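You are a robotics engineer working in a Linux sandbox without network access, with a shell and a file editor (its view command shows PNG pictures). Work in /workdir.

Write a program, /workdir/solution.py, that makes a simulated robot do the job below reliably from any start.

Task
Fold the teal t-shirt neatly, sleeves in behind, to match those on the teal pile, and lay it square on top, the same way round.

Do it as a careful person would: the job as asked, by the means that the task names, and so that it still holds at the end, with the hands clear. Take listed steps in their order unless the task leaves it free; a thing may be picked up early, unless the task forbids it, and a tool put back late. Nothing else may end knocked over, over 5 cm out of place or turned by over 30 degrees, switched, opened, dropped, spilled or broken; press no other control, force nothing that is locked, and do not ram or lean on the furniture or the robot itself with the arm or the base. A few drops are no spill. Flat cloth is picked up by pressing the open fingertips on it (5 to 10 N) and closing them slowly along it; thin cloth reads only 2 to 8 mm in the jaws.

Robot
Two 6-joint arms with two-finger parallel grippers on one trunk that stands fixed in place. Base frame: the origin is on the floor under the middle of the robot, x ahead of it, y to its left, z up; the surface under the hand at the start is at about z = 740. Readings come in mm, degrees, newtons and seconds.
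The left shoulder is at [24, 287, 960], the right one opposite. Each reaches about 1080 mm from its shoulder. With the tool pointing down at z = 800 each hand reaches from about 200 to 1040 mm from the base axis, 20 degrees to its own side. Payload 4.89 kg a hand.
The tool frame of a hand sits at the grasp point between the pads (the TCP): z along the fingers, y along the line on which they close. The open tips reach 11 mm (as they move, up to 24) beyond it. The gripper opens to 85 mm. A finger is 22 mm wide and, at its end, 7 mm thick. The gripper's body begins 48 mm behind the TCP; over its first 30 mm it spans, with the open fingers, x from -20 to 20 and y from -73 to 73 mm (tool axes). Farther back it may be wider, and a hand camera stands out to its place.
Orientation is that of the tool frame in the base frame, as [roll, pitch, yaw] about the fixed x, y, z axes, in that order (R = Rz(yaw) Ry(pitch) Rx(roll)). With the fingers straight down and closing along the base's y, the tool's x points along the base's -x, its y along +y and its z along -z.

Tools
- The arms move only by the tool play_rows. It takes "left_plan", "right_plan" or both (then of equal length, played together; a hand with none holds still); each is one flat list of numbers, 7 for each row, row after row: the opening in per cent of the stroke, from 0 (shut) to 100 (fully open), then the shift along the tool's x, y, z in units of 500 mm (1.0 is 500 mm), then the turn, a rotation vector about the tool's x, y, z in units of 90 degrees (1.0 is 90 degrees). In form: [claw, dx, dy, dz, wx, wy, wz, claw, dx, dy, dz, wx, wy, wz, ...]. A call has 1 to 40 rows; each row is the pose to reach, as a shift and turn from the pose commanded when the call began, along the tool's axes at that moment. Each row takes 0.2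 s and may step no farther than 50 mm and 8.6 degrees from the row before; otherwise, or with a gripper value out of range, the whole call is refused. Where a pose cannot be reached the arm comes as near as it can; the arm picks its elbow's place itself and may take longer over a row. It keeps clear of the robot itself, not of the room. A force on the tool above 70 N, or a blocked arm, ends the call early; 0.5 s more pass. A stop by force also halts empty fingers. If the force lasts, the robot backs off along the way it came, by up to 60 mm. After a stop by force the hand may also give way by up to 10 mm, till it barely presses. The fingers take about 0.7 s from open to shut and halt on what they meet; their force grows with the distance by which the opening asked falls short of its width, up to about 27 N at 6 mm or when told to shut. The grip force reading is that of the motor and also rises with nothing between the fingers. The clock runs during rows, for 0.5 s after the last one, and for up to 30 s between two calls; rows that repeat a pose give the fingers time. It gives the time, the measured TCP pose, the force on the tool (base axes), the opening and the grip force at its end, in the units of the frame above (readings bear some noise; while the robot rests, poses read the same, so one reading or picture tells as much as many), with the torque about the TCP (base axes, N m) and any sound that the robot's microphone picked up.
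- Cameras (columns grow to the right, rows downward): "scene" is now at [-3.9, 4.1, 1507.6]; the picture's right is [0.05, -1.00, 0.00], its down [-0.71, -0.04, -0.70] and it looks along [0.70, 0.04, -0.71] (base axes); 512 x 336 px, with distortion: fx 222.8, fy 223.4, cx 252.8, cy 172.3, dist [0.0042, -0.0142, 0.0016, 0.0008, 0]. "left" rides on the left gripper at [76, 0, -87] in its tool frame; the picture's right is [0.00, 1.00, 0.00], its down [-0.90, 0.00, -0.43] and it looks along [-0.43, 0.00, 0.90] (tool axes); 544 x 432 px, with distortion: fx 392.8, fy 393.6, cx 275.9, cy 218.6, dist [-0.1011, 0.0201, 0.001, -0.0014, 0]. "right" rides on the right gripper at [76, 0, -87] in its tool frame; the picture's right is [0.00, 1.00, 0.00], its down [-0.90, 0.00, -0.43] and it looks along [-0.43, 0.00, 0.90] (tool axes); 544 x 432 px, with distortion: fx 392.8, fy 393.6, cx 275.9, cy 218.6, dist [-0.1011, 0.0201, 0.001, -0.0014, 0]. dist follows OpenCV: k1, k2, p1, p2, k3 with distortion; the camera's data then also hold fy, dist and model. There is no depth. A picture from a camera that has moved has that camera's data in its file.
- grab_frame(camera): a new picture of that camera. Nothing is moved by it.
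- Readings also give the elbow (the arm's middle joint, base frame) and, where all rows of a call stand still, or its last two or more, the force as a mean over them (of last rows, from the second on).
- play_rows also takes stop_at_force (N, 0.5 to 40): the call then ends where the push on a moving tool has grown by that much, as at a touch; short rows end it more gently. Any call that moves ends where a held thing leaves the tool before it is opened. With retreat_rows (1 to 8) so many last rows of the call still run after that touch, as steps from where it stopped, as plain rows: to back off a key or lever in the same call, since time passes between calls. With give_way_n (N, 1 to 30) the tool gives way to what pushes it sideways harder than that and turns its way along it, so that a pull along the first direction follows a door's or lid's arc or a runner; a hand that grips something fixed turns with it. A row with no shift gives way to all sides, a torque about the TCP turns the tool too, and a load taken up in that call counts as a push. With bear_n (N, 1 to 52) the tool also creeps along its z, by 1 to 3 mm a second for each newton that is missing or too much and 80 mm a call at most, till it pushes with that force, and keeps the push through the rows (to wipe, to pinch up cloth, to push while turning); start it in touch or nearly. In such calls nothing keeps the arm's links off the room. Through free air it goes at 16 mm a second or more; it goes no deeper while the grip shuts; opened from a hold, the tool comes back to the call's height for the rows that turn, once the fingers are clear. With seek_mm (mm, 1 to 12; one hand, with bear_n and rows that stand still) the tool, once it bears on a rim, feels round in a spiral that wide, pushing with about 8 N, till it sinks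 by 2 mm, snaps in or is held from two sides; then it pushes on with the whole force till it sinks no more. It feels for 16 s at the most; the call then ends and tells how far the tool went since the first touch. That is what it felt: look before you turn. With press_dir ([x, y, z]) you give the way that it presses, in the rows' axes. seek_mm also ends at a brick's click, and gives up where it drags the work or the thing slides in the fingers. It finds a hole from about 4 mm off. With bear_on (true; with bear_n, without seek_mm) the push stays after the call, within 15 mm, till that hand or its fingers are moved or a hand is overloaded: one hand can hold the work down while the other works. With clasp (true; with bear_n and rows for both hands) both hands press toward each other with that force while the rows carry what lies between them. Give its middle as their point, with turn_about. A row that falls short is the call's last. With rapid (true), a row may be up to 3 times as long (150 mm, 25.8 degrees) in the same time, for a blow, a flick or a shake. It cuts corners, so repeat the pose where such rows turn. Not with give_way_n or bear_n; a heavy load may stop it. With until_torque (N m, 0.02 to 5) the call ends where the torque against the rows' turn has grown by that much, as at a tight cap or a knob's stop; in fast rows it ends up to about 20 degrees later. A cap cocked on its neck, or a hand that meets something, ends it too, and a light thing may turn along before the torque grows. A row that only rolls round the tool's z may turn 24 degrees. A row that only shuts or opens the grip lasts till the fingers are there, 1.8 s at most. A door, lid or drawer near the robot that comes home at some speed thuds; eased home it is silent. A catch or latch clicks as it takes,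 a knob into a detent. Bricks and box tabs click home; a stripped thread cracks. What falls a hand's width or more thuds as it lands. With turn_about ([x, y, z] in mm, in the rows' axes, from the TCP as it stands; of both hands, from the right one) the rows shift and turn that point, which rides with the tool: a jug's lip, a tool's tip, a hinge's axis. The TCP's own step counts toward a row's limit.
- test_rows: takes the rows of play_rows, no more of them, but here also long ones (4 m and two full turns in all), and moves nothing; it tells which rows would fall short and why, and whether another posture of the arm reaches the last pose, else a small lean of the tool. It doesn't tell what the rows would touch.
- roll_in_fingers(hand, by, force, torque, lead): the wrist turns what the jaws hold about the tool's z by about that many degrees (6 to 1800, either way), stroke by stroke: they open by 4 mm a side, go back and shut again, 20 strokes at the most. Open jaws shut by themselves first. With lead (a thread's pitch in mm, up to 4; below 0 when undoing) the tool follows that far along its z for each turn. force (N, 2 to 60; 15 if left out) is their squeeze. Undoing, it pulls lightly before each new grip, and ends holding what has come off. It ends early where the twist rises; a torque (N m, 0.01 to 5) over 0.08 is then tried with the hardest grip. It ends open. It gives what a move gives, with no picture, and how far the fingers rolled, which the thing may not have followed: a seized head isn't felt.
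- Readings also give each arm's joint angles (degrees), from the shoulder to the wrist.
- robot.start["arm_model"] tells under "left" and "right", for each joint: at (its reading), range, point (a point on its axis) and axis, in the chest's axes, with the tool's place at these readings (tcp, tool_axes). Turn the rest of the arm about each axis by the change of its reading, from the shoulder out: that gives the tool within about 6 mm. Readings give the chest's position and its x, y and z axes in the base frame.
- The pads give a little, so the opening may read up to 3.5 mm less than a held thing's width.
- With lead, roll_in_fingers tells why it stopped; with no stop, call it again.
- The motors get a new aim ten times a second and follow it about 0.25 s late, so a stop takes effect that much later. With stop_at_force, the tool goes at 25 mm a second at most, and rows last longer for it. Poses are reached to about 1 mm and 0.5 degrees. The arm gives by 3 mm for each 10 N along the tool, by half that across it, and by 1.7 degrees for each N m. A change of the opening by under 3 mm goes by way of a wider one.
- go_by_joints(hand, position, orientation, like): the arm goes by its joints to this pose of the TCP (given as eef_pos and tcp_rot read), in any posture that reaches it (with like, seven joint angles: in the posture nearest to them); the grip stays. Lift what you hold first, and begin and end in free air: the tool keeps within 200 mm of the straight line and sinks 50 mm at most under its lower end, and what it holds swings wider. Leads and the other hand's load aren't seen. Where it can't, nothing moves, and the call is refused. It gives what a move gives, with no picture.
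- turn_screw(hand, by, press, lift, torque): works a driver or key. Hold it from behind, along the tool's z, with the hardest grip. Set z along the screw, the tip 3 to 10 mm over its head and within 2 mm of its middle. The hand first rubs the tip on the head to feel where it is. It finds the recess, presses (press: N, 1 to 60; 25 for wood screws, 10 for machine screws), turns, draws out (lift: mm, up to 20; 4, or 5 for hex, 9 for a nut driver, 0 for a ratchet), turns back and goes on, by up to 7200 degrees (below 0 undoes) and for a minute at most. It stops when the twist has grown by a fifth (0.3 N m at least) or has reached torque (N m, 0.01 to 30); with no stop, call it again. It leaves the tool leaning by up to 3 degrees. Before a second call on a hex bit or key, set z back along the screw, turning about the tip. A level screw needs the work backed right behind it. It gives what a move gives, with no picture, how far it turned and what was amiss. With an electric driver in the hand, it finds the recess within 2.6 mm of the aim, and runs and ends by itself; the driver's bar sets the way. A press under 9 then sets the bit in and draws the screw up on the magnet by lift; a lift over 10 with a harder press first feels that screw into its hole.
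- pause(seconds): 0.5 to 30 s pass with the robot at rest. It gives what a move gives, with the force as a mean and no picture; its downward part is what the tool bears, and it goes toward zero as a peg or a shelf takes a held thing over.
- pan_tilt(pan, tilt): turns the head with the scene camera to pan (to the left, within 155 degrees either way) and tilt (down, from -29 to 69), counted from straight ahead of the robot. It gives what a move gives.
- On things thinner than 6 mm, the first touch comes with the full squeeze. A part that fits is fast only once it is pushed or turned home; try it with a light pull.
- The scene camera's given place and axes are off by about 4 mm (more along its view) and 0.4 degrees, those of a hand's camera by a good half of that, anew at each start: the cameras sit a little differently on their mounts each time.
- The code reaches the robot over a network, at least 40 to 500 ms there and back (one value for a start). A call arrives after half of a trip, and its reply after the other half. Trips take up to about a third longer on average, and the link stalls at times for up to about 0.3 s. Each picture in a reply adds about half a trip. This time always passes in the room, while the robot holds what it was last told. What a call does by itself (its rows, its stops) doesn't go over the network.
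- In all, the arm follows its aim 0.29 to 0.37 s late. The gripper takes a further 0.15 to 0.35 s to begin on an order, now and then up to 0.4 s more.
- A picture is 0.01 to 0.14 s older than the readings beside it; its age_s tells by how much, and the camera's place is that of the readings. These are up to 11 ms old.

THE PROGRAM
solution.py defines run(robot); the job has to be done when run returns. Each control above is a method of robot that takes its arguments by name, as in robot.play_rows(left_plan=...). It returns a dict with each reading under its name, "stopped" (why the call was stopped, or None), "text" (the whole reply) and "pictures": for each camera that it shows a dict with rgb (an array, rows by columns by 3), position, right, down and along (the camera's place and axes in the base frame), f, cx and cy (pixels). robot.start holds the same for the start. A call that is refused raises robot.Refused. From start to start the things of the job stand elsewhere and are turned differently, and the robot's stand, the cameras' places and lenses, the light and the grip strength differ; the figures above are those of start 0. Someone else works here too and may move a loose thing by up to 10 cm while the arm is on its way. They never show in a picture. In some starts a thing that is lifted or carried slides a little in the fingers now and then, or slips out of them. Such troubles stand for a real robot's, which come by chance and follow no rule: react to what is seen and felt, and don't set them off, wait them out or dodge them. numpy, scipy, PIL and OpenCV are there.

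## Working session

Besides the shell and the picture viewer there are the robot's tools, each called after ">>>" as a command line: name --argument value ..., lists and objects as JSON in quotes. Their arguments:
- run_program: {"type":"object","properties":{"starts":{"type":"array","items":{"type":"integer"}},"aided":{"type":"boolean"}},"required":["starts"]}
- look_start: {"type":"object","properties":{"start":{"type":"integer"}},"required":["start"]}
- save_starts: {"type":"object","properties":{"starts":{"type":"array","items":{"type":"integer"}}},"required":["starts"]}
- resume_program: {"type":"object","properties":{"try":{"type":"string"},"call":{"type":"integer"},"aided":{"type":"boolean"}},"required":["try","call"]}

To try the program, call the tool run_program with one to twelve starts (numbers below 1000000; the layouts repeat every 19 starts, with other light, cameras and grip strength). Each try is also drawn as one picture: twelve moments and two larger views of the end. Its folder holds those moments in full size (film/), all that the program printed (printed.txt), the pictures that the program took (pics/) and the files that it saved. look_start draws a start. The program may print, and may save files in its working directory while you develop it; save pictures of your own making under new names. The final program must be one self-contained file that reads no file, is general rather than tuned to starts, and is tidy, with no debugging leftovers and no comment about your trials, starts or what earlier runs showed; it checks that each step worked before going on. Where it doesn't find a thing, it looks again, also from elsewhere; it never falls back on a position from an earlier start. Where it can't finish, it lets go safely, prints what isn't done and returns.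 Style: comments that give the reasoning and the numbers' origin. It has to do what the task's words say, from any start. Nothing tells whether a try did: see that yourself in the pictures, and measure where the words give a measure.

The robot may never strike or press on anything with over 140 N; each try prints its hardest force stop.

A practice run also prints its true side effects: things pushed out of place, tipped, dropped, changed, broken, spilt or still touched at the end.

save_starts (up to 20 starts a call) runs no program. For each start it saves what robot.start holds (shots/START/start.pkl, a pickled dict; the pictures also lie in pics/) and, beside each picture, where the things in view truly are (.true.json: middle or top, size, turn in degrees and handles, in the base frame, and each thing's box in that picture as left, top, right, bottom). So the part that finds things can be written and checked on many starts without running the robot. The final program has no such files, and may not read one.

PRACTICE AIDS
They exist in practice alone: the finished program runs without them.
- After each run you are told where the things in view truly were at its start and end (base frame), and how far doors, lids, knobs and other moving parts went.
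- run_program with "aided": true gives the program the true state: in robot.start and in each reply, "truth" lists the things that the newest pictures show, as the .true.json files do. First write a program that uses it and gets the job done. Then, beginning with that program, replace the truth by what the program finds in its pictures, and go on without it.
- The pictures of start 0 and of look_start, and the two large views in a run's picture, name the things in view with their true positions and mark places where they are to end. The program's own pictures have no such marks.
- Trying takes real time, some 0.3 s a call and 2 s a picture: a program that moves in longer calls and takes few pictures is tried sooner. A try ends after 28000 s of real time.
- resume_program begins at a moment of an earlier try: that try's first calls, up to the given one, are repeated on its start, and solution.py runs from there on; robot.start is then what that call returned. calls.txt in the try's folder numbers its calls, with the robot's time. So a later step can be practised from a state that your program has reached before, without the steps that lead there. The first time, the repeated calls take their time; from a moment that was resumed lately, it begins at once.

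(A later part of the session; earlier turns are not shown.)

View /workdir/w/b.png

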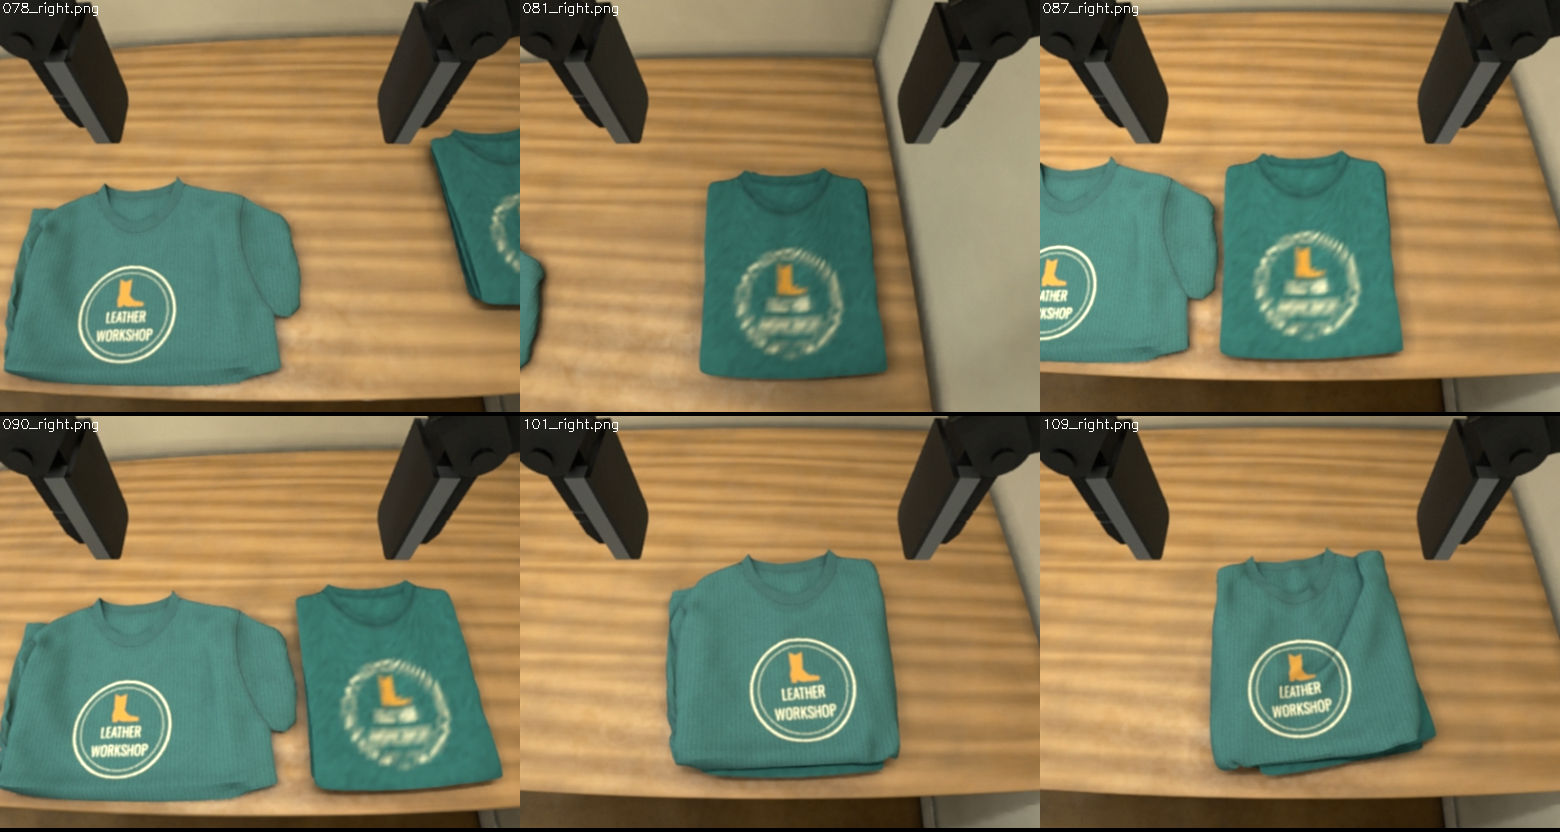

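View /workdir/w/c.png

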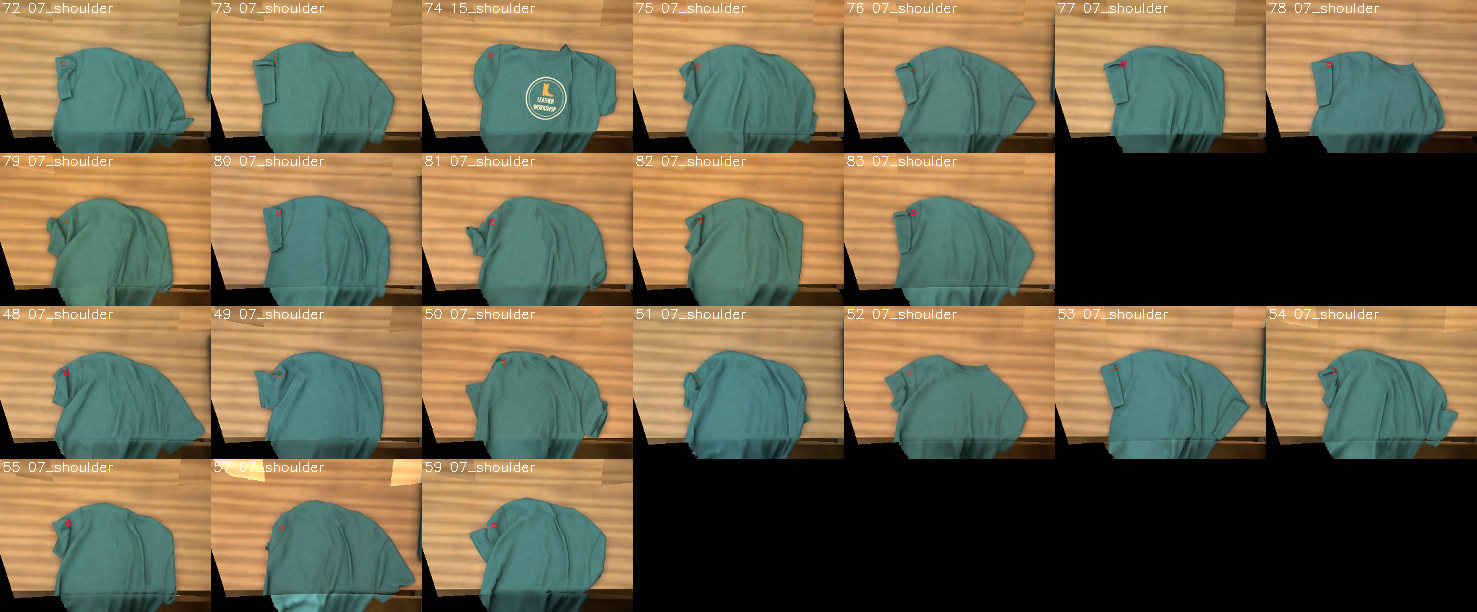

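```bash
cd /workdir && mkdir -p old/v017 && cp src/*.py old/v017/ && wc -l src/*.py && cat src/core.py
```

```text
   80 src/base0.py
  454 src/core.py
   10 src/dev.py
   18 src/e1.py
   29 src/e2.py
  134 src/e3.py
   45 src/e4.py
   14 src/exp.py
   41 src/force.py
   29 src/geo.py
  547 src/job.py
   35 src/log.py
  308 src/see.py
    2 src/short.py
 1746 total
"""Fold the loose teal t-shirt like those on the pile and lay it on top.

1. Open it out: lift it by two far-apart places and lay it down again until both hem corners show. Hung by
   those it falls flat; then it is taken by one side and laid print up, across the table.
2. Fold it in half: pinch the fold line, lift, and draw it down so that the hem half ends behind the chest.
3. Slide the pile in front of the robot, since the left arm cannot reach it where it lies.
4. Fold the right side behind while laying the shirt on the pile, then tuck the left side under.
5. Push the pile back to its place.

Every fold is made by pinching the fold line at both ends: cloth springs open where no hand forces the crease.
Units are mm, degrees, newtons and seconds, in the base frame.
"""
import itertools

import cv2
import numpy as np
from scipy import ndimage, optimize
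from scipy.spatial.transform import Rotation as Rot

HANDS = ("left", "right")
SIDE = {"left": 1.0, "right": -1.0}
OTHER = {"left": "right", "right": "left"}

TABLE = 740.0        # height of the table top
EDGE = 585.0         # x of its near edge
PILE_TOP = 779.0     # two folded shirts of 20 mm each
PILE_SIDE = 143.0    # half the pile's width
PILE_END = 186.0     # half its length
PRINT_BACK = 68.0    # the print's middle lies this far from the pile's middle, away from the collar
HEM_DROP = 416.0     # from the print's middle to the hem; the collar is 238 the other way, the body 465 wide
HEM_FOLD = 103.0     # the first fold, below the print: it gives the pile's 345 length and keeps the hem hidden
SIDE_FOLD = 134.0    # the side folds, beside the print: with their bulge they give the pile's width

FIRM = 1.3           # shut jaws that read less hold only an edge, which slips out
TWO_HALVES = 4.35    # they read up to about 4 on one half of the shirt, and 4.5 to 9 on both

HIGH = 1360.0        # tips this high keep a hanging shirt off the table
BENCH = 220.0        # y of the halved shirt: clear of STATION, its right fold line in the right arm's reach
STATION = np.array([795.0, -222.0])  # both hands reach both sides of a pile that lies here
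PATIENCE = 620.0     # seconds after which nothing new is begun; one go at the whole job takes about 230


class Setback(Exception):
    """A step did not work; the job looks again and goes on from what it sees."""


def unit(v):
    v = np.asarray(v, float)
    return v / np.linalg.norm(v)


def heading(v):
    return float(np.degrees(np.arctan2(v[1], v[0])))


def along(deg):
    return np.array([np.cos(np.radians(deg)), np.sin(np.radians(deg))])


def wrap(deg, period=360.0):
    return (deg + period / 2) % period - period / 2


def cross(a, b):
    return np.array([a[1] * b[2] - a[2] * b[1], a[2] * b[0] - a[0] * b[2], a[0] * b[1] - a[1] * b[0]])


class Frame:
    """A place and a heading on the table: u points to the collar, v to the left of that."""

    def __init__(self, origin, yaw):
        self.origin, self.yaw = np.asarray(origin, float), float(yaw)
        self.basis = np.array([along(yaw), along(yaw + 90)])

    def at(self, u, v):
        return self.origin + np.stack(np.broadcast_arrays(u, v), -1) @ self.basis

    def of(self, points):
        return (np.asarray(points) - self.origin) @ self.basis.T


# ---------------------------------------------------------------- arm geometry
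# A pose is [x, y, z, yaw, lean_x, lean_y]: the TCP, the turn about the vertical (at 0 the fingers close along y),
# and how far the fingers lean from straight down toward +x and +y. Such poses can be interpolated directly.
SPAN = 798.0  # upper arm and forearm (425 + 392), less a margin that keeps the elbow bent
TIP = 20.0    # held cloth leaves the fingers about this far beyond the TCP


def turn_matrix(degrees):
    return cv2.Rodrigues(np.radians(np.asarray(degrees, float)))[0]


def axes(pose):
    """The tool's x, y and z, as columns."""
    return turn_matrix([pose[5], -pose[4], 0]) @ turn_matrix([0, 0, pose[3]]) * [-1, 1, -1]


def pose_of(position, frame):
    z = frame[:, 2]
    flat = np.hypot(z[0], z[1])
    lean = np.degrees(np.arctan2(flat, -z[2])) * z[:2] / max(flat, 1e-9)
    x = turn_matrix([lean[1], -lean[0], 0]).T @ frame[:, 0]
    return np.array([*position, heading(-x), *lean])


def turn_between(a, b):
    """The rotation vector (radians, in a's axes) that takes frame a to frame b."""
    return Rot.from_matrix(a.T @ b).as_rotvec()


def base(hand):
    """Where the arm's first two axes meet."""
    return np.array([60.0, 420.0 * SIDE[hand], 960.0])


def bearing(hand, point):
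    return heading(np.asarray(point[:2]) - base(hand)[:2])


class Arm:
    """Where an arm's joints are when its tool is at a pose; the lengths are those of the robot's arm_model."""

    def __init__(self, hand, pose):
        frame = axes(pose)
        self.x, self.y, self.z = frame.T
        self.tcp, self.root = np.asarray(pose[:3], float), base(hand)
        self.centre = self.tcp - 242 * self.z
        rel = self.centre - self.root
        pan = np.arctan2(rel[1], rel[0]) + SIDE[hand] * np.arcsin(min(1.0, 134.5 / np.hypot(rel[0], rel[1])))
        self.pan = np.degrees(pan)
        self.ahead = np.array([np.cos(pan), np.sin(pan), 0])
        normal = np.array([-np.sin(pan), np.cos(pan), 0])
        self.inward = -SIDE[hand] * normal
        self.link = unit(cross(self.z, normal))
        self.wrist = self.centre - 100 * self.link - 134.5 * self.inward
        self.span = np.linalg.norm(self.wrist - self.root)
        self.roll = np.degrees(np.arctan2(self.x @ cross(self.z, self.link), -self.x @ self.link))

    def balls(self):
        """Balls (x, y, z, radius) that cover the arm, the gripper and its camera."""
        rel, side, z, tcp = self.wrist - self.root, self.inward, self.z, self.tcp
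        rise = np.arctan2(rel[2], rel @ self.ahead)
        rise += np.arccos(np.clip((self.span ** 2 + 425 ** 2 - 392 ** 2) / (2 * 425 * self.span), -1, 1))
        elbow = self.root + 425 * (np.cos(rise) * self.ahead + [0, 0, np.sin(rise)])
        bend = self.wrist + 134.5 * side
        links = [(self.root + 138 * side, elbow + 138 * side, 58), (elbow, elbow + 184 * side, 62),
                 (elbow, self.wrist, 45), (self.wrist - 15 * side, bend, 44),
                 (bend - 15 * self.link, self.centre, 44), (self.centre - 15 * z, tcp - 95 * z, 44),
                 (tcp - 60 * z, tcp - 50 * z, 48), (tcp - 20 * z, tcp, 18),
                 (tcp - 60 * z - 48 * self.y, tcp - 60 * z + 48 * self.y, 26),
                 (tcp - 95 * z, tcp + 76 * self.x - 87 * z, 20)]
        return np.vstack([np.linspace([*a, r], [*b, r], 2 + int(np.linalg.norm(b - a) // 35)) for a, b, r in links])


def gap_of(poses):
    """The least distance between the two arms."""
    a, b = (Arm(hand, poses[hand]).balls() for hand in HANDS)
    return float((np.linalg.norm(a[:, None, :3] - b[None, :, :3], axis=2) - a[:, None, 3] - b[None, :, 3]).min())


def route(start, goal):
    """Stations that keep the arms 10 mm apart on the way to a goal: both at once, else one after the other; or None."""
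    end = {**start, **goal}
    for stations in ([end], *([{**start, hand: goal[hand]}, end] for hand in goal)):
        if all(gap_of({h: a[h] + t * (b[h] - a[h]) for h in HANDS}) > 10
               for a, b in zip([start, *stations], stations) for t in np.linspace(0, 1, 17)[1:]):
            return stations
    return None


def tip_of(pose):
    return np.asarray(pose[:3], float) + TIP * axes(pose)[:, 2]


def backed(pose, by):
    """The pose drawn back along its fingers."""
    out = np.array(pose, float)
    out[:3] -= by * axes(pose)[:, 2]
    return out


def shifted(pose, shift):
    return pose + [shift[0], shift[1], 0, 0, 0, 0]


def carry_pose(hand, tip, yaw, least=0.0, skew=0.0):
    """The pose with the fingertips at this point, leaning outward no more than the reach asks for; or None."""
    out = along(bearing(hand, tip) - SIDE[hand] * skew)
    spans = []
    for lean in np.arange(least, 97.0, 3.0):
        pose = backed([*tip, yaw, *(lean * out)], TIP)
        spans.append((Arm(hand, pose).span, pose))
        if spans[-1][0] <= SPAN - 12:
            return pose
    span, pose = min(spans, key=lambda s: s[0])
    return pose if span <= SPAN else None


def nearest_pose(hand, tip, yaw):
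    """The same, but drawn in toward the arm's base where the point is out of reach."""
    inward = np.array([*-along(bearing(hand, tip)), 0])
    for back in np.arange(0.0, 600.0, 8.0):
        pose = carry_pose(hand, np.asarray(tip) + back * inward, yaw)
        if pose is not None:
            return pose
    raise Setback("a place is out of reach")


def tip_depth(opening):
    """How far the tips reach beyond the TCP at this opening: 11 mm open, 24 mm shut."""
    return 24.0 - 13.0 * (opening / 85.0) ** 2.3


def pinch_poses(hand, xy, closing, opening, floor=TABLE, slack=90, turn=0.0, steeper=False):
    """(cost, pose) with both tips on the floor at xy, closing within `slack` of the heading `closing`; best first.

    The hand leans only across its closing line, so that both tips touch, and its wrist keeps room for a later
    `turn`. With `steeper`, larger leans than the reach needs are offered too, to make way for the other arm.
    """
    found, depth = [], tip_depth(opening)
    for off in sorted(np.arange(-slack, slack + 1, 10), key=abs):
        first = bearing(hand, xy) + wrap(closing + off - 90 - bearing(hand, xy), 180)
        out = along(first)
        for yaw in (first, first - 180 * np.sign(first - bearing(hand, xy))):
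            # Leaning with the camera underneath, the camera nears the table beyond 40 degrees.
            for lean in np.arange(0.0, 41.0 if yaw == first else 61.0, 4.0):
                s, c = np.sin(np.radians(lean)), np.cos(np.radians(lean))
                # A leaning finger stands on its corner, 11 mm from its middle.
                pose = np.array([*(np.asarray(xy) - out * (depth * s - 11 * c * min(1, lean / 12))),
                                 floor + depth * c + 11 * s, yaw, *(lean * out)])
                arm = Arm(hand, pose)
                if arm.span <= SPAN and abs(arm.roll) < 160:
                    later = abs(arm.roll + turn)
                    found.append((abs(off) + 0.6 * lean + 0.15 * later + 2 * max(0, later - 115), pose))
                    if not steeper or lean >= 28:
                        break
        if found and abs(off) > min(cost for cost, _ in found) + 20:
            break
    return sorted(found, key=lambda f: f[0])


# ---------------------------------------------------------------- motion
class Arms:
    """The robot's latest readings, and its moves and pictures in this program's terms."""

    def __init__(self, robot):
        self.robot = robot
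        self.now = dict(robot.start)
        self.opening = dict.fromkeys(HANDS, 85.0)  # as last ordered
        self.blue = {}                             # each camera's colour cast on teal

    def note(self, reply):
        self.now.update(reply)
        LOG.reply(reply)
        return reply

    def pose(self, hand):
        rotation = Rot.from_euler("xyz", self.now[hand + "_tcp_rot"], degrees=True)
        pose = pose_of(self.now[hand + "_eef_pos"], rotation.as_matrix())
        # The yaw is counted as the wrist is really wound, so that a turn never goes the wrong way round.
        arm = Arm(hand, pose)
        about = arm.pan + arm.roll
        pose[3] = about + wrap(pose[3] - about)
        return pose

    def poses(self):
        return {hand: self.pose(hand) for hand in HANDS}

    def tip(self, hand):
        return tip_of(self.pose(hand))

    def width(self, hand):
        return float(self.now[hand + "_gripper_width"])

    def grip_force(self, hand):
        return float(self.now[hand + "_grasp_force"])

    def holds(self, hand):
        """Cloth reads 2 to 8 mm in shut jaws, nothing reads about 0."""
        return self.opening[hand] == 0 and self.width(hand) >= 0.7

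    def plan(self, hands=HANDS):
        return Plan(self, hands)

    def play(self, rows, **options):
        """Play rows (hand -> list of (pose, opening)), in equal calls of 32 rows at most."""
        count = len(next(iter(rows.values())))
        size = int(np.ceil(count / np.ceil(count / 32)))
        for first in range(0, count, size):
            plans = {}
            for hand, path in rows.items():
                here = self.pose(hand)
                frame = axes(here)
                plan = []
                for pose, opening in path[first:first + size]:
                    plan += [min(opening / 0.85, 100.0), *((pose[:3] - here[:3]) @ frame / 500),
                             *(turn_between(frame, axes(pose)) / (np.pi / 2))]
                    self.opening[hand] = opening
                plans[hand + "_plan"] = [float(v) for v in plan]
            try:
                reply = self.note(self.robot.play_rows(**plans, **options))
            except self.robot.Refused as why:
                self.note(self.robot.pause(seconds=0.5))
                raise Setback("a move was refused: %s" % why)
            if reply["stopped"]:
                break
        return reply

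    def picture(self, camera):
        """A new picture, with the masks "free" (no arm in the way) and "teal"."""
        pic = dict(self.note(self.robot.grab_frame(camera=camera))["pictures"][camera])
        pic["rgb"] = np.ascontiguousarray(pic["rgb"], "u1")
        pic["free"] = unhidden(camera, pic, self.poses(), self.now.get(camera + "_gripper_width"))
        # Teal is greener than red, unlike wood, floor and wall, and less blue than the arms' caps.
        green, blue = hues(pic["rgb"])
        sure = (green > 0.13) & (pic["free"] > 0)
        if camera not in self.blue and sure.sum() > 500:
            self.blue[camera] = float(np.median(blue[sure]))
        pic["teal"] = (green > 0.05) & (blue < self.blue.get(camera, 0.0) + 0.045)
        return pic


class Plan:
    """Rows for one or both hands, put together leg by leg and then played."""

    def __init__(self, arms, hands):
        self.arms = arms
        self.at = {h: arms.pose(h) for h in hands}
        self.opening = {h: arms.opening[h] for h in hands}
        self.rows = {h: [] for h in hands}

    def wait(self, rows):
        for hand in self.rows:
            self.rows[hand] += [(self.at[hand], self.opening[hand])] * rows
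        return self

    def grip(self, opening, hands=HANDS):
        """The opening for the rows that follow."""
        self.opening.update({h: opening for h in hands if h in self.rows})
        return self

    def to(self, *stations, step=46.0, ease=0):
        """Pass stations (hand -> pose) together; `ease` rows at each end gather and lose speed.

        A row goes `step` mm or 8 degrees at most, a little under the robot's limits.
        """
        ways = {}
        for hand, pose in self.at.items():
            way = [pose]
            for station in stations:
                way.append(np.asarray(station.get(hand, way[-1]), float))
            ways[hand] = np.array(way)
        cost = np.full(len(stations), 1e-6)
        for way in ways.values():
            for k in range(len(stations)):
                frames = [axes(p) for p in np.linspace(way[k], way[k + 1], 7)]
                spin = 6 * max(np.degrees(np.linalg.norm(turn_between(a, b))) for a, b in zip(frames, frames[1:]))
                cost[k] = max(cost[k], np.linalg.norm(way[k + 1, :3] - way[k, :3]) / step, spin / 8.0)
        marks = np.r_[0, np.cumsum(cost)]
        count = int(np.ceil(marks[-1])) + ease
        speed = np.minimum(1, np.minimum(np.arange(1, count + 1), np.arange(count, 0, -1)) / (ease + 1))
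        times = np.cumsum(speed) * marks[-1] / speed.sum()
        for hand, way in ways.items():
            poses = np.array([np.interp(times, marks, way[:, i]) for i in range(6)]).T
            for pose in poses:  # between two stations at full stretch the line may leave the reach
                arm = Arm(hand, pose)
                pose[:3] -= max(0.0, arm.span - SPAN - 8) * unit(arm.wrist - arm.root)
            self.rows[hand] += [(p, self.opening[hand]) for p in poses]
            self.at[hand] = poses[-1]
        return self

    def go(self, goal):
        """Cross free air to the goal (hand -> pose) by a way on which the arms pass each other."""
        return self.to(*(route({**self.arms.poses(), **self.at}, goal) or [goal]))

    def back(self, by, **how):
        return self.to({h: backed(p, by) for h, p in self.at.items()}, **how)

    def part(self):
        """Where the arms are close, raise the hands in small steps, each the way that parts them most."""
        steps = [np.r_[30 * unit([x, y, 0.7]), 0, 0, 0] for x in (-1, 0, 1) for y in (-1, 0, 1)]
        for hand in HANDS * 6:
            if gap_of(self.at) > 90:
                break
            places = [self.at[hand] + step for step in steps if Arm(hand, self.at[hand] + step).span < SPAN]
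            self.to({hand: max([self.at[hand], *places], key=lambda pose: gap_of({**self.at, hand: pose}))})
        return self

    def play(self, **options):
        """Play the rows, unless the arms would meet. Where no force guides the move, it has to arrive."""
        now = self.arms.poses()
        gaps = [gap_of({**now, **{h: pose for h, (pose, _) in zip(self.rows, row)}})
                for row in zip(*self.rows.values())]
        if min(gaps) < 25: LOG.say("  gap", round(min(gaps)))
        if min(gaps) < min(3, gap_of(now) - 3):
            raise Setback("the arms would meet")
        reply = self.arms.play(self.rows, **options)
        if options:
            return
        if reply["stopped"]:
            raise Setback("a move was stopped: " + reply["stopped"][:120])
        for hand, pose in self.at.items():
            if np.linalg.norm(self.arms.pose(hand)[:3] - pose[:3]) > 25:
                LOG.say("SHORT", hand, pose, self.arms.pose(hand), [l for l in reply["text"].split("\n") if "reach" in l or "short" in l])
                raise Setback("the %s hand fell short" % hand)


class Hold:
    """Both hands holding the cloth on one line, which is moved and turned as a whole.

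    The line's heading runs from the right hand to the left one: 90 faces the robot.
    """

    def __init__(self, arms):
        left, right = arms.tip("left"), arms.tip("right")
        self.mid = (left + right) / 2
        self.half = np.linalg.norm((left - right)[:2]) / 2
        self.line = heading(left - right)
        self.yaw = {h: arms.pose(h)[3] for h in HANDS}

    def tips(self, mid, line):
        return {h: np.asarray(mid, float) + [*(SIDE[h] * self.half * along(line)), 0] for h in HANDS}

    def turned(self, hand, tip, line):
        """A hand turns with the line, as far as its wrist allows."""
        out = bearing(hand, tip)
        return float(np.clip(self.yaw[hand] + wrap(line - self.line), out - 135, out + 135))

    def farthest(self, x, y, z):
        """The largest x, up to the given one, that both hands reach."""
        while x > 600 and any(carry_pose(h, t, self.turned(h, t, 90)) is None
                              for h, t in self.tips([x, y, z], 90).items()):
            x -= 8
        return x

    def at(self, mid, line=90.0):
        """Both poses; where the arms come close, they lean until 50 mm lie between them."""
        tips = self.tips(mid, line)
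        yaw = {h: self.turned(h, t, line) for h, t in tips.items()}
        best = {h: nearest_pose(h, t, yaw[h]) for h, t in tips.items()}
        inner, gap = min(HANDS, key=lambda h: tips[h][0]), gap_of(best)
        for least, skew in sorted(itertools.product((0, 12, 24, 36), repeat=2), key=sum)[1:]:
            if gap > 50:
                break
            poses = {h: carry_pose(h, t, yaw[h], least * (h == inner), skew) for h, t in tips.items()}
            poses = {h: best[h] if p is None else p for h, p in poses.items()}
            if gap_of(poses) > gap:
                best, gap = poses, gap_of(poses)
        return best

    def way(self, start, end, count=4, lines=(90.0, 90.0)):
        start, end = np.asarray(start, float), np.asarray(end, float)
        return [self.at(start + t * (end - start), lines[0] + t * wrap(lines[1] - lines[0]))
                for t in np.linspace(0, 1, count + 1)[1:]]
```

```bash
cd /workdir && cat src/job.py | head -420
```

```text
# ---------------------------------------------------------------- the job
def look_poses(y):
    """Both hand cameras side by side over the table round this y, the arms clear of each other."""
    return {"left": nearest_pose("left", [670, max(y + 190, 60), 1240], 0),
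            "right": nearest_pose("right", [650, min(y - 190, -20), 1240], 0)}


def over(xy):
    """The right hand's camera, which looks ahead of its fingers, over this place."""
    return {"left": nearest_pose("left", [670, 240, 1240], 0),
            "right": nearest_pose("right", [xy[0] - 130, xy[1] + 20, 1240], 0)}


def aside(hand):
    return {hand: nearest_pose(hand, [480, 680 * SIDE[hand] if hand == "left" else -480, 1150], 0)}


class Job:
    def __init__(self, robot):
        self.arms = Arms(robot)
        self.view = None       # the latest top view
        self.held = []         # where the hands last let go of the cloth
        self.tried = []        # the pairs of places where they have since tried to take it
        self.pile = None       # the pile's frame as it lies now
        self.home = None       # where the pile belongs, while it is away from there
        self.covered = False   # whether the shirt may lie on the pile

    def time_left(self):
        return PATIENCE - self.arms.now["time"]

    # ------------------------------------------------------------ looking
    def survey(self, cameras=("left", "right", "scene"), height=TABLE + 8):
        """The loose shirt's cells in a new top view, or None."""
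        pics = [self.arms.picture(camera) for camera in cameras]
        self.view, cloth = from_above(pics, height)
        LOG.keep("look", pics); LOG.true()
        # Seen at table height the pile's top looks a little larger; beyond it, to the right, is the wall.
        u, v = np.moveaxis(self.pile.of(GRID), -1, 0)
        cloth &= (GRID[..., 0] > EDGE - 15) & ~((np.abs(u) < PILE_END + 50) & (v < PILE_SIDE + 15))
        found = blobs(cloth, 25000)  # half of what the shirt covers as a heap
        return found[0] if found else None

    def find_shirt(self, height=TABLE + 8):
        """Look from where the hands are, and from other places along the table if the shirt does not show."""
        for y in (None, -60, 200, 500):
            if y is not None:
                self.arms.plan().go(look_poses(y)).play()
            mask = self.survey(height=height)
            if mask is not None:
                return mask
        raise Setback("the shirt is not in view")

    def look_over(self, xy, height):
        """The teal cells of the right camera's top view of a place."""
        self.arms.plan().grip(85).go(over(xy)).play()
        pic = self.arms.picture("right")
        LOG.keep("over", [pic]); LOG.true()
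        self.view, cloth = from_above([pic], height)
        return cloth

    def find_pile(self):
        """Look where the bare pile was last seen, else search from the table's right end."""
        first = np.array([820.0, -480.0]) if self.pile is None else self.pile.origin
        for shift in ((0, 0), (0, 90), (-70, 30), (70, 30), (0, 260)):
            cloth = self.look_over(first + shift, PILE_TOP)
            pile = fit_pile(self.view, cloth, within(first + shift, 350))
            LOG.say("pile", pile and (pile.origin, round(pile.yaw, 1)))
            if pile:
                self.pile = pile
                return
        raise Setback("the pile is not in view")

    def look_at_top(self):
        """The shirt on the pile: its print's middle, and the sides on which cloth sticks out."""
        pile = self.pile
        for shift in ((0, 0), (-40, 60)):
            cloth = self.look_over(pile.origin + shift, PILE_TOP + 14)
            middle = whole_print(self.view, cloth, within(pile.origin, 260))
            LOG.image("top", self.view, [], [pile.at(np.array([186, 186, -186, -186]), np.array([143, -143, -143, 143]))])
            if middle is not None:
                u, v = pile.of(GRID[blobs(cloth & within(pile.origin, 450), 0)[0]]).T
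                # 30 mm allow for bulging folds and the lower shirt's offset; on the right the shirt overhangs at first.
                beyond = {"left": v > PILE_SIDE + 30, "right": v < -PILE_SIDE - 40,
                          "end": (np.abs(u) > PILE_END + 32) & (np.abs(v) < PILE_SIDE + 30)}
                LOG.say("  top", pile.of(middle), {side: int(cells.sum() * CELL ** 2) for side, cells in beyond.items()})
                return middle, [side for side, cells in beyond.items() if cells.sum() * CELL ** 2 > 1200]
        raise Setback("the print does not lie smooth on the pile")

    def hanging(self):
        """What the head camera sees below the hands: length, width at half of it, and whether the print shows."""
        pic = self.arms.picture("scene")
        left, right = self.arms.tip("left"), self.arms.tip("right")
        across, down = np.meshgrid(np.arange(-500, 500, 4.0), np.arange(-40, 860, 4.0))
        points = (left + right) / 2 + across[..., None] * unit(right - left) - down[..., None] * [0, 0, 1]
        u, v = project(pic, points)
        view = cv2.remap(pic["rgb"], u, v, cv2.INTER_LINEAR)
        cloth = cv2.remap(pic["teal"].astype("u1"), u, v, cv2.INTER_NEAREST) > 0
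        cloth &= (np.abs(across) < np.linalg.norm(left - right) / 2 + 60) & (points[..., 2] > TABLE - 10)
        LOG.image("hang", view); LOG.keep("hang", (pic, left, right)); LOG.true()
        found = blobs(cloth, 5000)
        if not found:
            raise Setback("nothing hangs from the hands")
        length = down[found[0]].max()
        width = 4.0 * found[0][np.argmin(np.abs(down[:, 0] - length / 2))].sum()
        score = print_scores(view, found[0], 4.0).max()
        LOG.say("  hang", length, width, round(score, 2))
        return length, width, score > PRINT_SEEN / 2  # this camera's coarse picture weakens the ring

    # ------------------------------------------------------------ gripping and carrying
    def grips(self, points, closing, opening, floor=TABLE, slack=90, turn=0.0, room=22):
        """Poses for pinching at these points with `room` between the arms and a clear way there; or None."""
        inner = min(points, key=lambda h: points[h][0])
        options = [[(cost, hand, pose) for cost, pose in
                    pinch_poses(hand, points[hand], closing[hand], opening, floor, slack, turn, hand == inner)[:20]]
                   for hand in points]
        now = self.arms.poses()
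        for choice in sorted(itertools.product(*options), key=lambda c: sum(o[0] for o in c)):
            poses = {hand: pose for _, hand, pose in choice}
            above = {hand: backed(pose, 110) for hand, pose in poses.items()}
            if min(gap_of({**now, **poses}), gap_of({**now, **above})) > room and route(now, above):
                return poses
        return None

    def close_on(self, poses, opening):
        """Press the open tips on the cloth with 7 N and close them slowly along it."""
        arms = self.arms
        LOG.say("pinch", poses)
        plan = arms.plan(poses).grip(opening).go({h: backed(p, 110) for h, p in poses.items()})
        plan.back(-60).back(-34, step=14).play()  # the last 16 mm are felt
        # A row that only moves the fingers would wait for them; a 1 mm rock keeps the closing even.
        plan = arms.plan(poses).wait(4)
        still = dict(plan.at)
        for n, width in enumerate([*np.linspace(opening, 0, 12)[1:], 0, 0, 0]):
            plan.grip(width).to({h: p + [*(1.2 * (1 - n % 2) * axes(p)[:, 0]), 0, 0, 0] for h, p in still.items()})
        plan.wait(1).play(bear_n=7)
        LOG.say("  shut", [(arms.tip(h), arms.width(h), arms.grip_force(h)) for h in poses])
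        for _ in range(2):  # fingers that halted on the ridge with little force get a new run at it
            weak = [h for h in poses if arms.grip_force(h) < 14 and arms.width(h) > 1]
            if weak:
                plan = arms.plan(weak)
                for hand in weak:
                    plan.grip(arms.width(hand) + 3.5, [hand])
                plan.wait(1).grip(0).wait(1).play(bear_n=5)
                LOG.say("  again", [(h, arms.width(h), arms.grip_force(h)) for h in weak])

    def pinch(self, poses, opening, double=()):
        """Take hold of the cloth; the hands in `double` should get both halves of the halved shirt.

        A hand that reads too little tries again 30 mm nearer to the other hand; for both halves, twice.
        """
        arms = self.arms
        if poses is None:
            raise Setback("the hands cannot reach the cloth")
        self.close_on(poses, opening)
        for hand, pose in poses.items():
            other = arms.pose(OTHER[hand])
            pose = shifted(pose, 30 * unit((tip_of(other) - tip_of(pose))[:2]))
            for least in [TWO_HALVES] * 2 if hand in double else [FIRM]:
                if arms.width(hand) < least and gap_of({hand: pose, OTHER[hand]: other}) > 12:
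                    LOG.say("  thin", hand, round(gap_of({hand: pose, OTHER[hand]: other})))
                    arms.plan([hand]).grip(opening).wait(1).back(50, step=25).play()
                    self.close_on({hand: pose}, opening)
        empty = [h for h in poses if arms.width(h) < FIRM]
        if empty:  # lifted by one hand, the shirt would fall into a heap
            arms.plan(poses).grip(opening).wait(1).back(70, step=25).play()
            raise Setback("the %s hand gets no hold of the cloth" % empty[0])

    def check(self, hands=HANDS):
        for hand in hands:
            if not self.arms.holds(hand):
                raise Setback("the %s hand holds no cloth" % hand)

    def let_go(self, then):
        """Open halfway, so as not to sweep the cloth aside, draw back and go to the poses `then`."""
        LOG.say("  let go", [(self.arms.tip(h), self.arms.width(h), self.arms.grip_force(h)) for h in HANDS])
        held = [self.arms.tip(h)[:2] for h in HANDS if self.arms.holds(h)]
        if held:
            self.held, self.tried = held, []
        self.arms.plan().grip(42).wait(1).back(70, step=25).grip(85).back(50).go(then).play()

    def lift(self, hold, goal, first, step=46.0):
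        """Lift what both hands hold by `first`, then carry it to `goal` while it turns to face the robot."""
        up = np.array([*hold.mid[:2], TABLE + first])
        way = hold.way(up, goal, 2 + int(abs(wrap(90 - hold.line)) // 15), (hold.line, 90.0))
        self.arms.plan().to(hold.at(up, hold.line), *way, step=step, ease=2).play()
        self.check()

    def hang_up(self, goal, widest, first=130):
        """Lift what both hands hold and part the hands till it pulls with 3 N: that shakes out its pleats."""
        arms, hold = self.arms, Hold(self.arms)
        hold.half *= 0.95
        self.lift(hold, goal, first)
        plan = arms.plan()
        plan.to({h: shifted(p, [0, SIDE[h] * (widest / 2 - hold.half)]) for h, p in plan.at.items()})
        plan.play(stop_at_force=3)
        self.check()
        hold = Hold(arms)
        LOG.say("  taut", round(2 * hold.half))
        hold.half -= 4
        return hold

    def lay(self, hold, y, start, end, length, height=35.0):
        """Let the hanging cloth down so that it lands at x = start and is drawn out to x = end."""
        top = [hold.farthest(start, y, TABLE + length + 10), y, TABLE + length + 10]
        self.arms.plan().to(hold.at(top), ease=2).to(*hold.way(top, [end, y, TABLE + height]), ease=2).play()

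    def put_down(self):
        """Lay whatever is still held on the free part of the table and let go."""
        arms = self.arms
        held = [h for h in HANDS if arms.holds(h)]
        if len(held) == 2:
            hold = Hold(arms)
            self.lift(hold, [800, 230, HIGH], max(hold.mid[2] - TABLE, 210))
            self.lay(hold, 230, 1000, 630, 450)
        elif held:
            hand, other = held[0], OTHER[held[0]]
            yaw, tip = float(np.clip(arms.pose(hand)[3], -90, 90)), arms.tip(hand)
            arms.plan([other]).grip(85).back(60).to(aside(other)).play()
            # Drawn out along the table, the shirt offers two far-apart ends next.
            y = max(self.pile.origin[1] + PILE_SIDE + 130, -200.0)
            start, end = ([760, y], [760, y + 600]) if hand == "left" else ([660, 330], [800, y])
            way = [[*tip[:2], max(tip[2], 1000)], [*start, HIGH], [*end, TABLE + 50]]
            arms.plan([hand]).to(*({hand: nearest_pose(hand, p, yaw)} for p in way), ease=2).play()
        self.let_go(look_poses(150))

    # ------------------------------------------------------------ opening the shirt out
    def choices(self, mask):
        """Kinds and pairs of places to lift the shirt by, the most promising first.

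        Lifted by its two ends, a heap lets a hem corner fall free. Lifted by that corner and the far end,
        or by a side seam, it shows the whole hem.
        """
        rim, pair = outline(mask), hem_pair(mask, self.held)
        if pair:
            yield "hem", pair
        for corner in corners(mask):
            if corner["run"] > 170 and not near_any(corner["at"], self.held):  # a sleeve's edges are shorter
                for point in self.held:
                    if np.linalg.norm(point - corner["at"]) > 480:
                        yield "corner", (corner["at"], rim[np.argmin(np.linalg.norm(rim - point, axis=1))])
                yield "corner", (corner["at"], rim[np.argmax(np.linalg.norm(rim - corner["at"], axis=1))])
        yield from (("seam", ends) for ends in seams(mask, self.held))
        longest = heading(np.linalg.eigh(np.cov(GRID[mask].T))[1][:, 1])
        for turn in (0, 20, -20, 45, -45, 70, -70, 90):
            reach = rim @ along(longest + turn)
            ends = [rim[np.argmax(reach)], rim[np.argmin(reach)]]
            if not all(near_any(end, self.held) for end in ends):  # the same grips would change nothing
                yield "ends", ends

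    def grips_at_tips(self, mask, ends):
        """Poses that pinch the cloth's tips at both ends, each across the way that it points; or None."""
        tips = sorted((tip_near(mask, end) for end in ends), key=lambda t: -t[0][1])
        for (left, left_out), (right, right_out) in (tips, tips[::-1]):
            turn = wrap(90 - heading(left - right))
            if abs(turn) < 125:
                closing = {"left": heading(left_out) + 90, "right": heading(right_out) + 90}
                poses = self.grips({"left": left, "right": right}, closing, 50, turn=turn)
                if poses:
                    return poses
        return None

    def open_out(self, mask):
        """Lift the shirt once and lay it down more open."""
        for kind, ends in self.choices(mask):
            failed = any(all(near_any(end, pair, 30) for end in ends) for pair in self.tried)
            poses = None if failed else self.grips_at_tips(mask, ends)
            if poses:
                break
        else:
            self.held, self.tried = [], []
            raise Setback("the hands cannot reach the cloth")
        self.tried.append(ends)
        LOG.image(kind, self.view, [tip_of(p) for p in poses.values()], [outline(mask)])
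        self.pinch(poses, 50)
        # Drawn out away from the robot, the loose part lies where both hands reach it. Drawn toward it, none
        # can drop over the table's edge: better for a heap, and good enough with the corner in the right hand.
        toward = not self.held or kind == "corner" and near_any(self.arms.tip("right")[:2], ends[:1])
        # A wide hang needs the room on the left, away from the pile. 860 is more than the shirt's diagonal.
        hold = self.hang_up([820, 0, HIGH + 20] if kind == "hem" else [820, 200, HIGH], 860)
        length, width, print_faces_robot = self.hanging()
        LOG.say("  kind", kind, "toward" if toward else "away")
        if 360 < 2 * hold.half < 500 and length > 530 and width > 320:  # it hangs by the hem, perhaps gathered
            self.lay_across(hold, length)
        elif 500 < 2 * hold.half < 640 and length > 450 and width > 500:  # by one whole side
            self.lay_flat(hold, print_faces_robot)
        else:
            self.lay(hold, 200, *((1000, 630) if toward else (620, 990)), length)
            self.let_go(look_poses(200))

    def lay_across(self, hold, length):
        """From the hang by the hem, lay the shirt print up across the table: it is longer than the reach is deep."""
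        arms = self.arms
        # The shoulders land on the table; the left hand keeps its hem corner, in front of the table's edge.
        self.lay(hold, 0, 925, 370, length, height=90)
        self.check(["left"])
        arms.plan(["right"]).grip(60).wait(1).grip(85).back(100).to({"right": look_poses(200)["right"]}).play()
        mask = self.survey(("right", "scene"))
        if mask is None:
            raise Setback("the shoulders are not in view")
        # The right hand takes the shoulder on the same side: the far corner in line with the left hand.
        rim = outline(mask)
        rim = rim[rim[:, 0] > rim[:, 0].max() - 110]
        shoulder = rim[np.argmax(rim @ [0.7, 1] - 1e3 * (rim[:, 1] > arms.tip("left")[1] + 5))] - [22, 20]
        while not pinch_poses("right", shoulder, 110, 50, slack=30) and shoulder[0] > EDGE + 60:
            shoulder[0] -= 12
        LOG.image("shoulder", self.view, [shoulder])
        self.pinch(self.grips({"right": shoulder}, {"right": 110}, 50, turn=-90), 50)
        hold = self.hang_up([820, 120, HIGH], 720, first=260)
        self.lay_flat(hold, self.hanging()[2])

    def lay_flat(self, hold, print_faces_robot):
        """From the hang by one side, lay the shirt print up: the face that trails comes to lie on top."""
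        y = max(self.pile.origin[1] + 610, 100.0)  # the collar stays 100 mm clear of the pile
        self.lay(hold, y, *((570, 1020) if print_faces_robot else (1065, 590)), 450)
        self.let_go(look_poses(y))

    # ------------------------------------------------------------ folding
    def fold_hem(self, mask, frame):
        """Lift the shirt by its middle line, turn it, and draw it toward the robot: the hem half ends underneath."""
        arms, points = self.arms, {}
        # The line through the middles between shoulder and hem, on either side, corrects the sides' heading.
        left, right = (sum(s * edge_from(mask, frame.at(0, v), s * frame.basis[0]) for s in (1, -1))
                       for v in (130, -130))
        slant = np.clip(np.degrees(np.arctan((left - right) / 2 / 260)), -6, 6)
        line = Frame(frame.at(-HEM_FOLD, 0), frame.yaw - slant)
        for hand in HANDS:
            out = SIDE[hand] * line.basis[1]
            reach = min(edge_from(mask, line.origin, out) - 18, 180)
            while reach > 60 and ((line.origin + reach * out)[0] < EDGE + 16
                                  or not pinch_poses(hand, line.origin + reach * out, line.yaw, 50, slack=10)):
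                reach -= 5
            points[hand] = line.origin + reach * out
        LOG.image("flat", self.view, points.values(), [outline(mask)])
        self.pinch(self.grips(points, dict.fromkeys(HANDS, line.yaw), 50, slack=20, turn=90), 50)
        hold = Hold(arms)
        hold.half += 4  # keeps the fold taut
        y = BENCH + line.of(hold.mid[:2])[1]
        # The halves are 345 long. Going down at 45 degrees lays them without a drag or a pleat, and the fold
        # falls some 28 mm beyond the tips, just inside the table's edge.
        top = [hold.farthest(966, y, TABLE + 345), y, TABLE + 345]
        self.lift(hold, [top[0] - 25, y, TABLE + 410], 390, step=36)
        plan = arms.plan().to(hold.at(top), step=24, ease=1)
        plan.to(*hold.way(top, [EDGE + 46, y, TABLE + 28]), step=32, ease=2).play()
        self.check()
        self.let_go(look_poses(BENCH - 60))

    def find_halved(self):
        self.arms.plan().go(look_poses(BENCH - 60)).play()
        mask = self.find_shirt(TABLE + 12)
        shape = halved_shape(self.view, mask)
        if not shape:
            LOG.image("badhalf", self.view)
            raise Setback("the first fold is not neat")
        return shape

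    def pinch_side(self, frame, v, fold, floor, opening):
        """Pinch a side's fold line at the first fold and near the shoulder, where the hem still lies under it."""
        points = {"left": frame.at(18 - fold, v), "right": frame.at(min(172, HEM_DROP - 2 * fold - 34), v)}
        LOG.image("half" if floor == TABLE else "side", self.view, points.values())
        how = points, dict.fromkeys(HANDS, frame.yaw + 90), opening, floor
        poses = self.grips(*how, slack=20, room=47) or self.grips(*how, slack=20)  # 47 leaves room for a second try
        self.pinch(poses, opening, double=["right"])
        hold = Hold(self.arms)
        hold.half += 3
        return hold

    def lay_side(self, hold, *stations):
        """Carry a side's fold line through stations (u, v, height) over the pile, and let it go at the last."""
        line = self.pile.yaw + 180
        places = [np.array([*self.pile.at(u, v), PILE_TOP + height]) for u, v, height in stations]
        way = hold.way(hold.mid, places[0], 3, (hold.line, line))
        for start, end in zip(places[:-2], places[1:-1]):
            way += hold.way(start, end, 3, (line, line))
        self.arms.plan().to(*way, step=30, ease=2).play()
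        self.check()
        self.arms.plan().to(*hold.way(*places[-2:], 3, (line, line)), step=24, ease=2).play()
        self.check()
        self.let_go(over(self.pile.origin))

    def fold_right(self, frame, fold, top):
        """Draw the shirt onto the pile by its right fold line; the flap and its sleeve hang and end underneath."""
        hold = self.pinch_side(frame, -SIDE_FOLD, fold, TABLE, 44)
        u = frame.of(hold.mid[:2])[0] - (top - fold) / 2  # centres the shirt's length on the pile
        here = self.pile.of(hold.mid[:2])
        # Flap and sleeve are 225 long. The left side trails on the table, which keeps the first fold shut.
        # The shirt ends a little to the right, so that its left fold line lies well on the pile.
        self.covered = True
        self.lay_side(hold, (here[0], here[1] - 30, 190), (u, 89, 245), (u, -146, 28))

    def fold_left(self, middle, fold):
        """Peel the left side up and inward till its flap hangs free, then lay it back over the flap."""
        pile = self.pile
        v = min(SIDE_FOLD, PILE_SIDE - 15 - pile.of(middle)[1])
        hold = self.pinch_side(Frame(middle, pile.yaw), v, fold, PILE_TOP, 54)
        u, v = pile.of(hold.mid[:2])
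        # Any higher and the right fold, 268 away, would lift too. The way back draws the shirt to the middle.
        self.lay_side(hold, (u, max(v - 210, -92), 205), (u, PILE_SIDE - 19, 28))

    # ------------------------------------------------------------ moving the pile
    def drag_pile(self, goal):
        """Press on the middle of the bare pile with 12 N and slide it; its shirts cling together and go as one."""
        arms = self.arms
        for _ in range(4):
            shift = goal - self.pile.origin
            if np.linalg.norm(shift) < 15:
                return
            pose = np.array([*self.pile.origin, PILE_TOP + tip_depth(85) + 5, self.pile.yaw + 90, 0, 0])
            arms.plan(["right"]).grip(85).to({"right": backed(pose, 90)}).back(-90, step=24, ease=1).play()
            plan = arms.plan(["right"]).wait(4)
            plan.to({"right": shifted(pose, shift + 3 * unit(shift))}, step=20, ease=2).wait(1).play(bear_n=12)
            self.pile = Frame(arms.tip("right")[:2], self.pile.yaw)
            arms.plan(["right"]).back(90, step=24).play()
            self.find_pile()
        raise Setback("the pile does not slide")

    def push_pile(self, shift):
        """Push the covered pile from its left side or its near end; a press on top would only slide the shirt off."""
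        arms, pile = self.arms, self.pile
```

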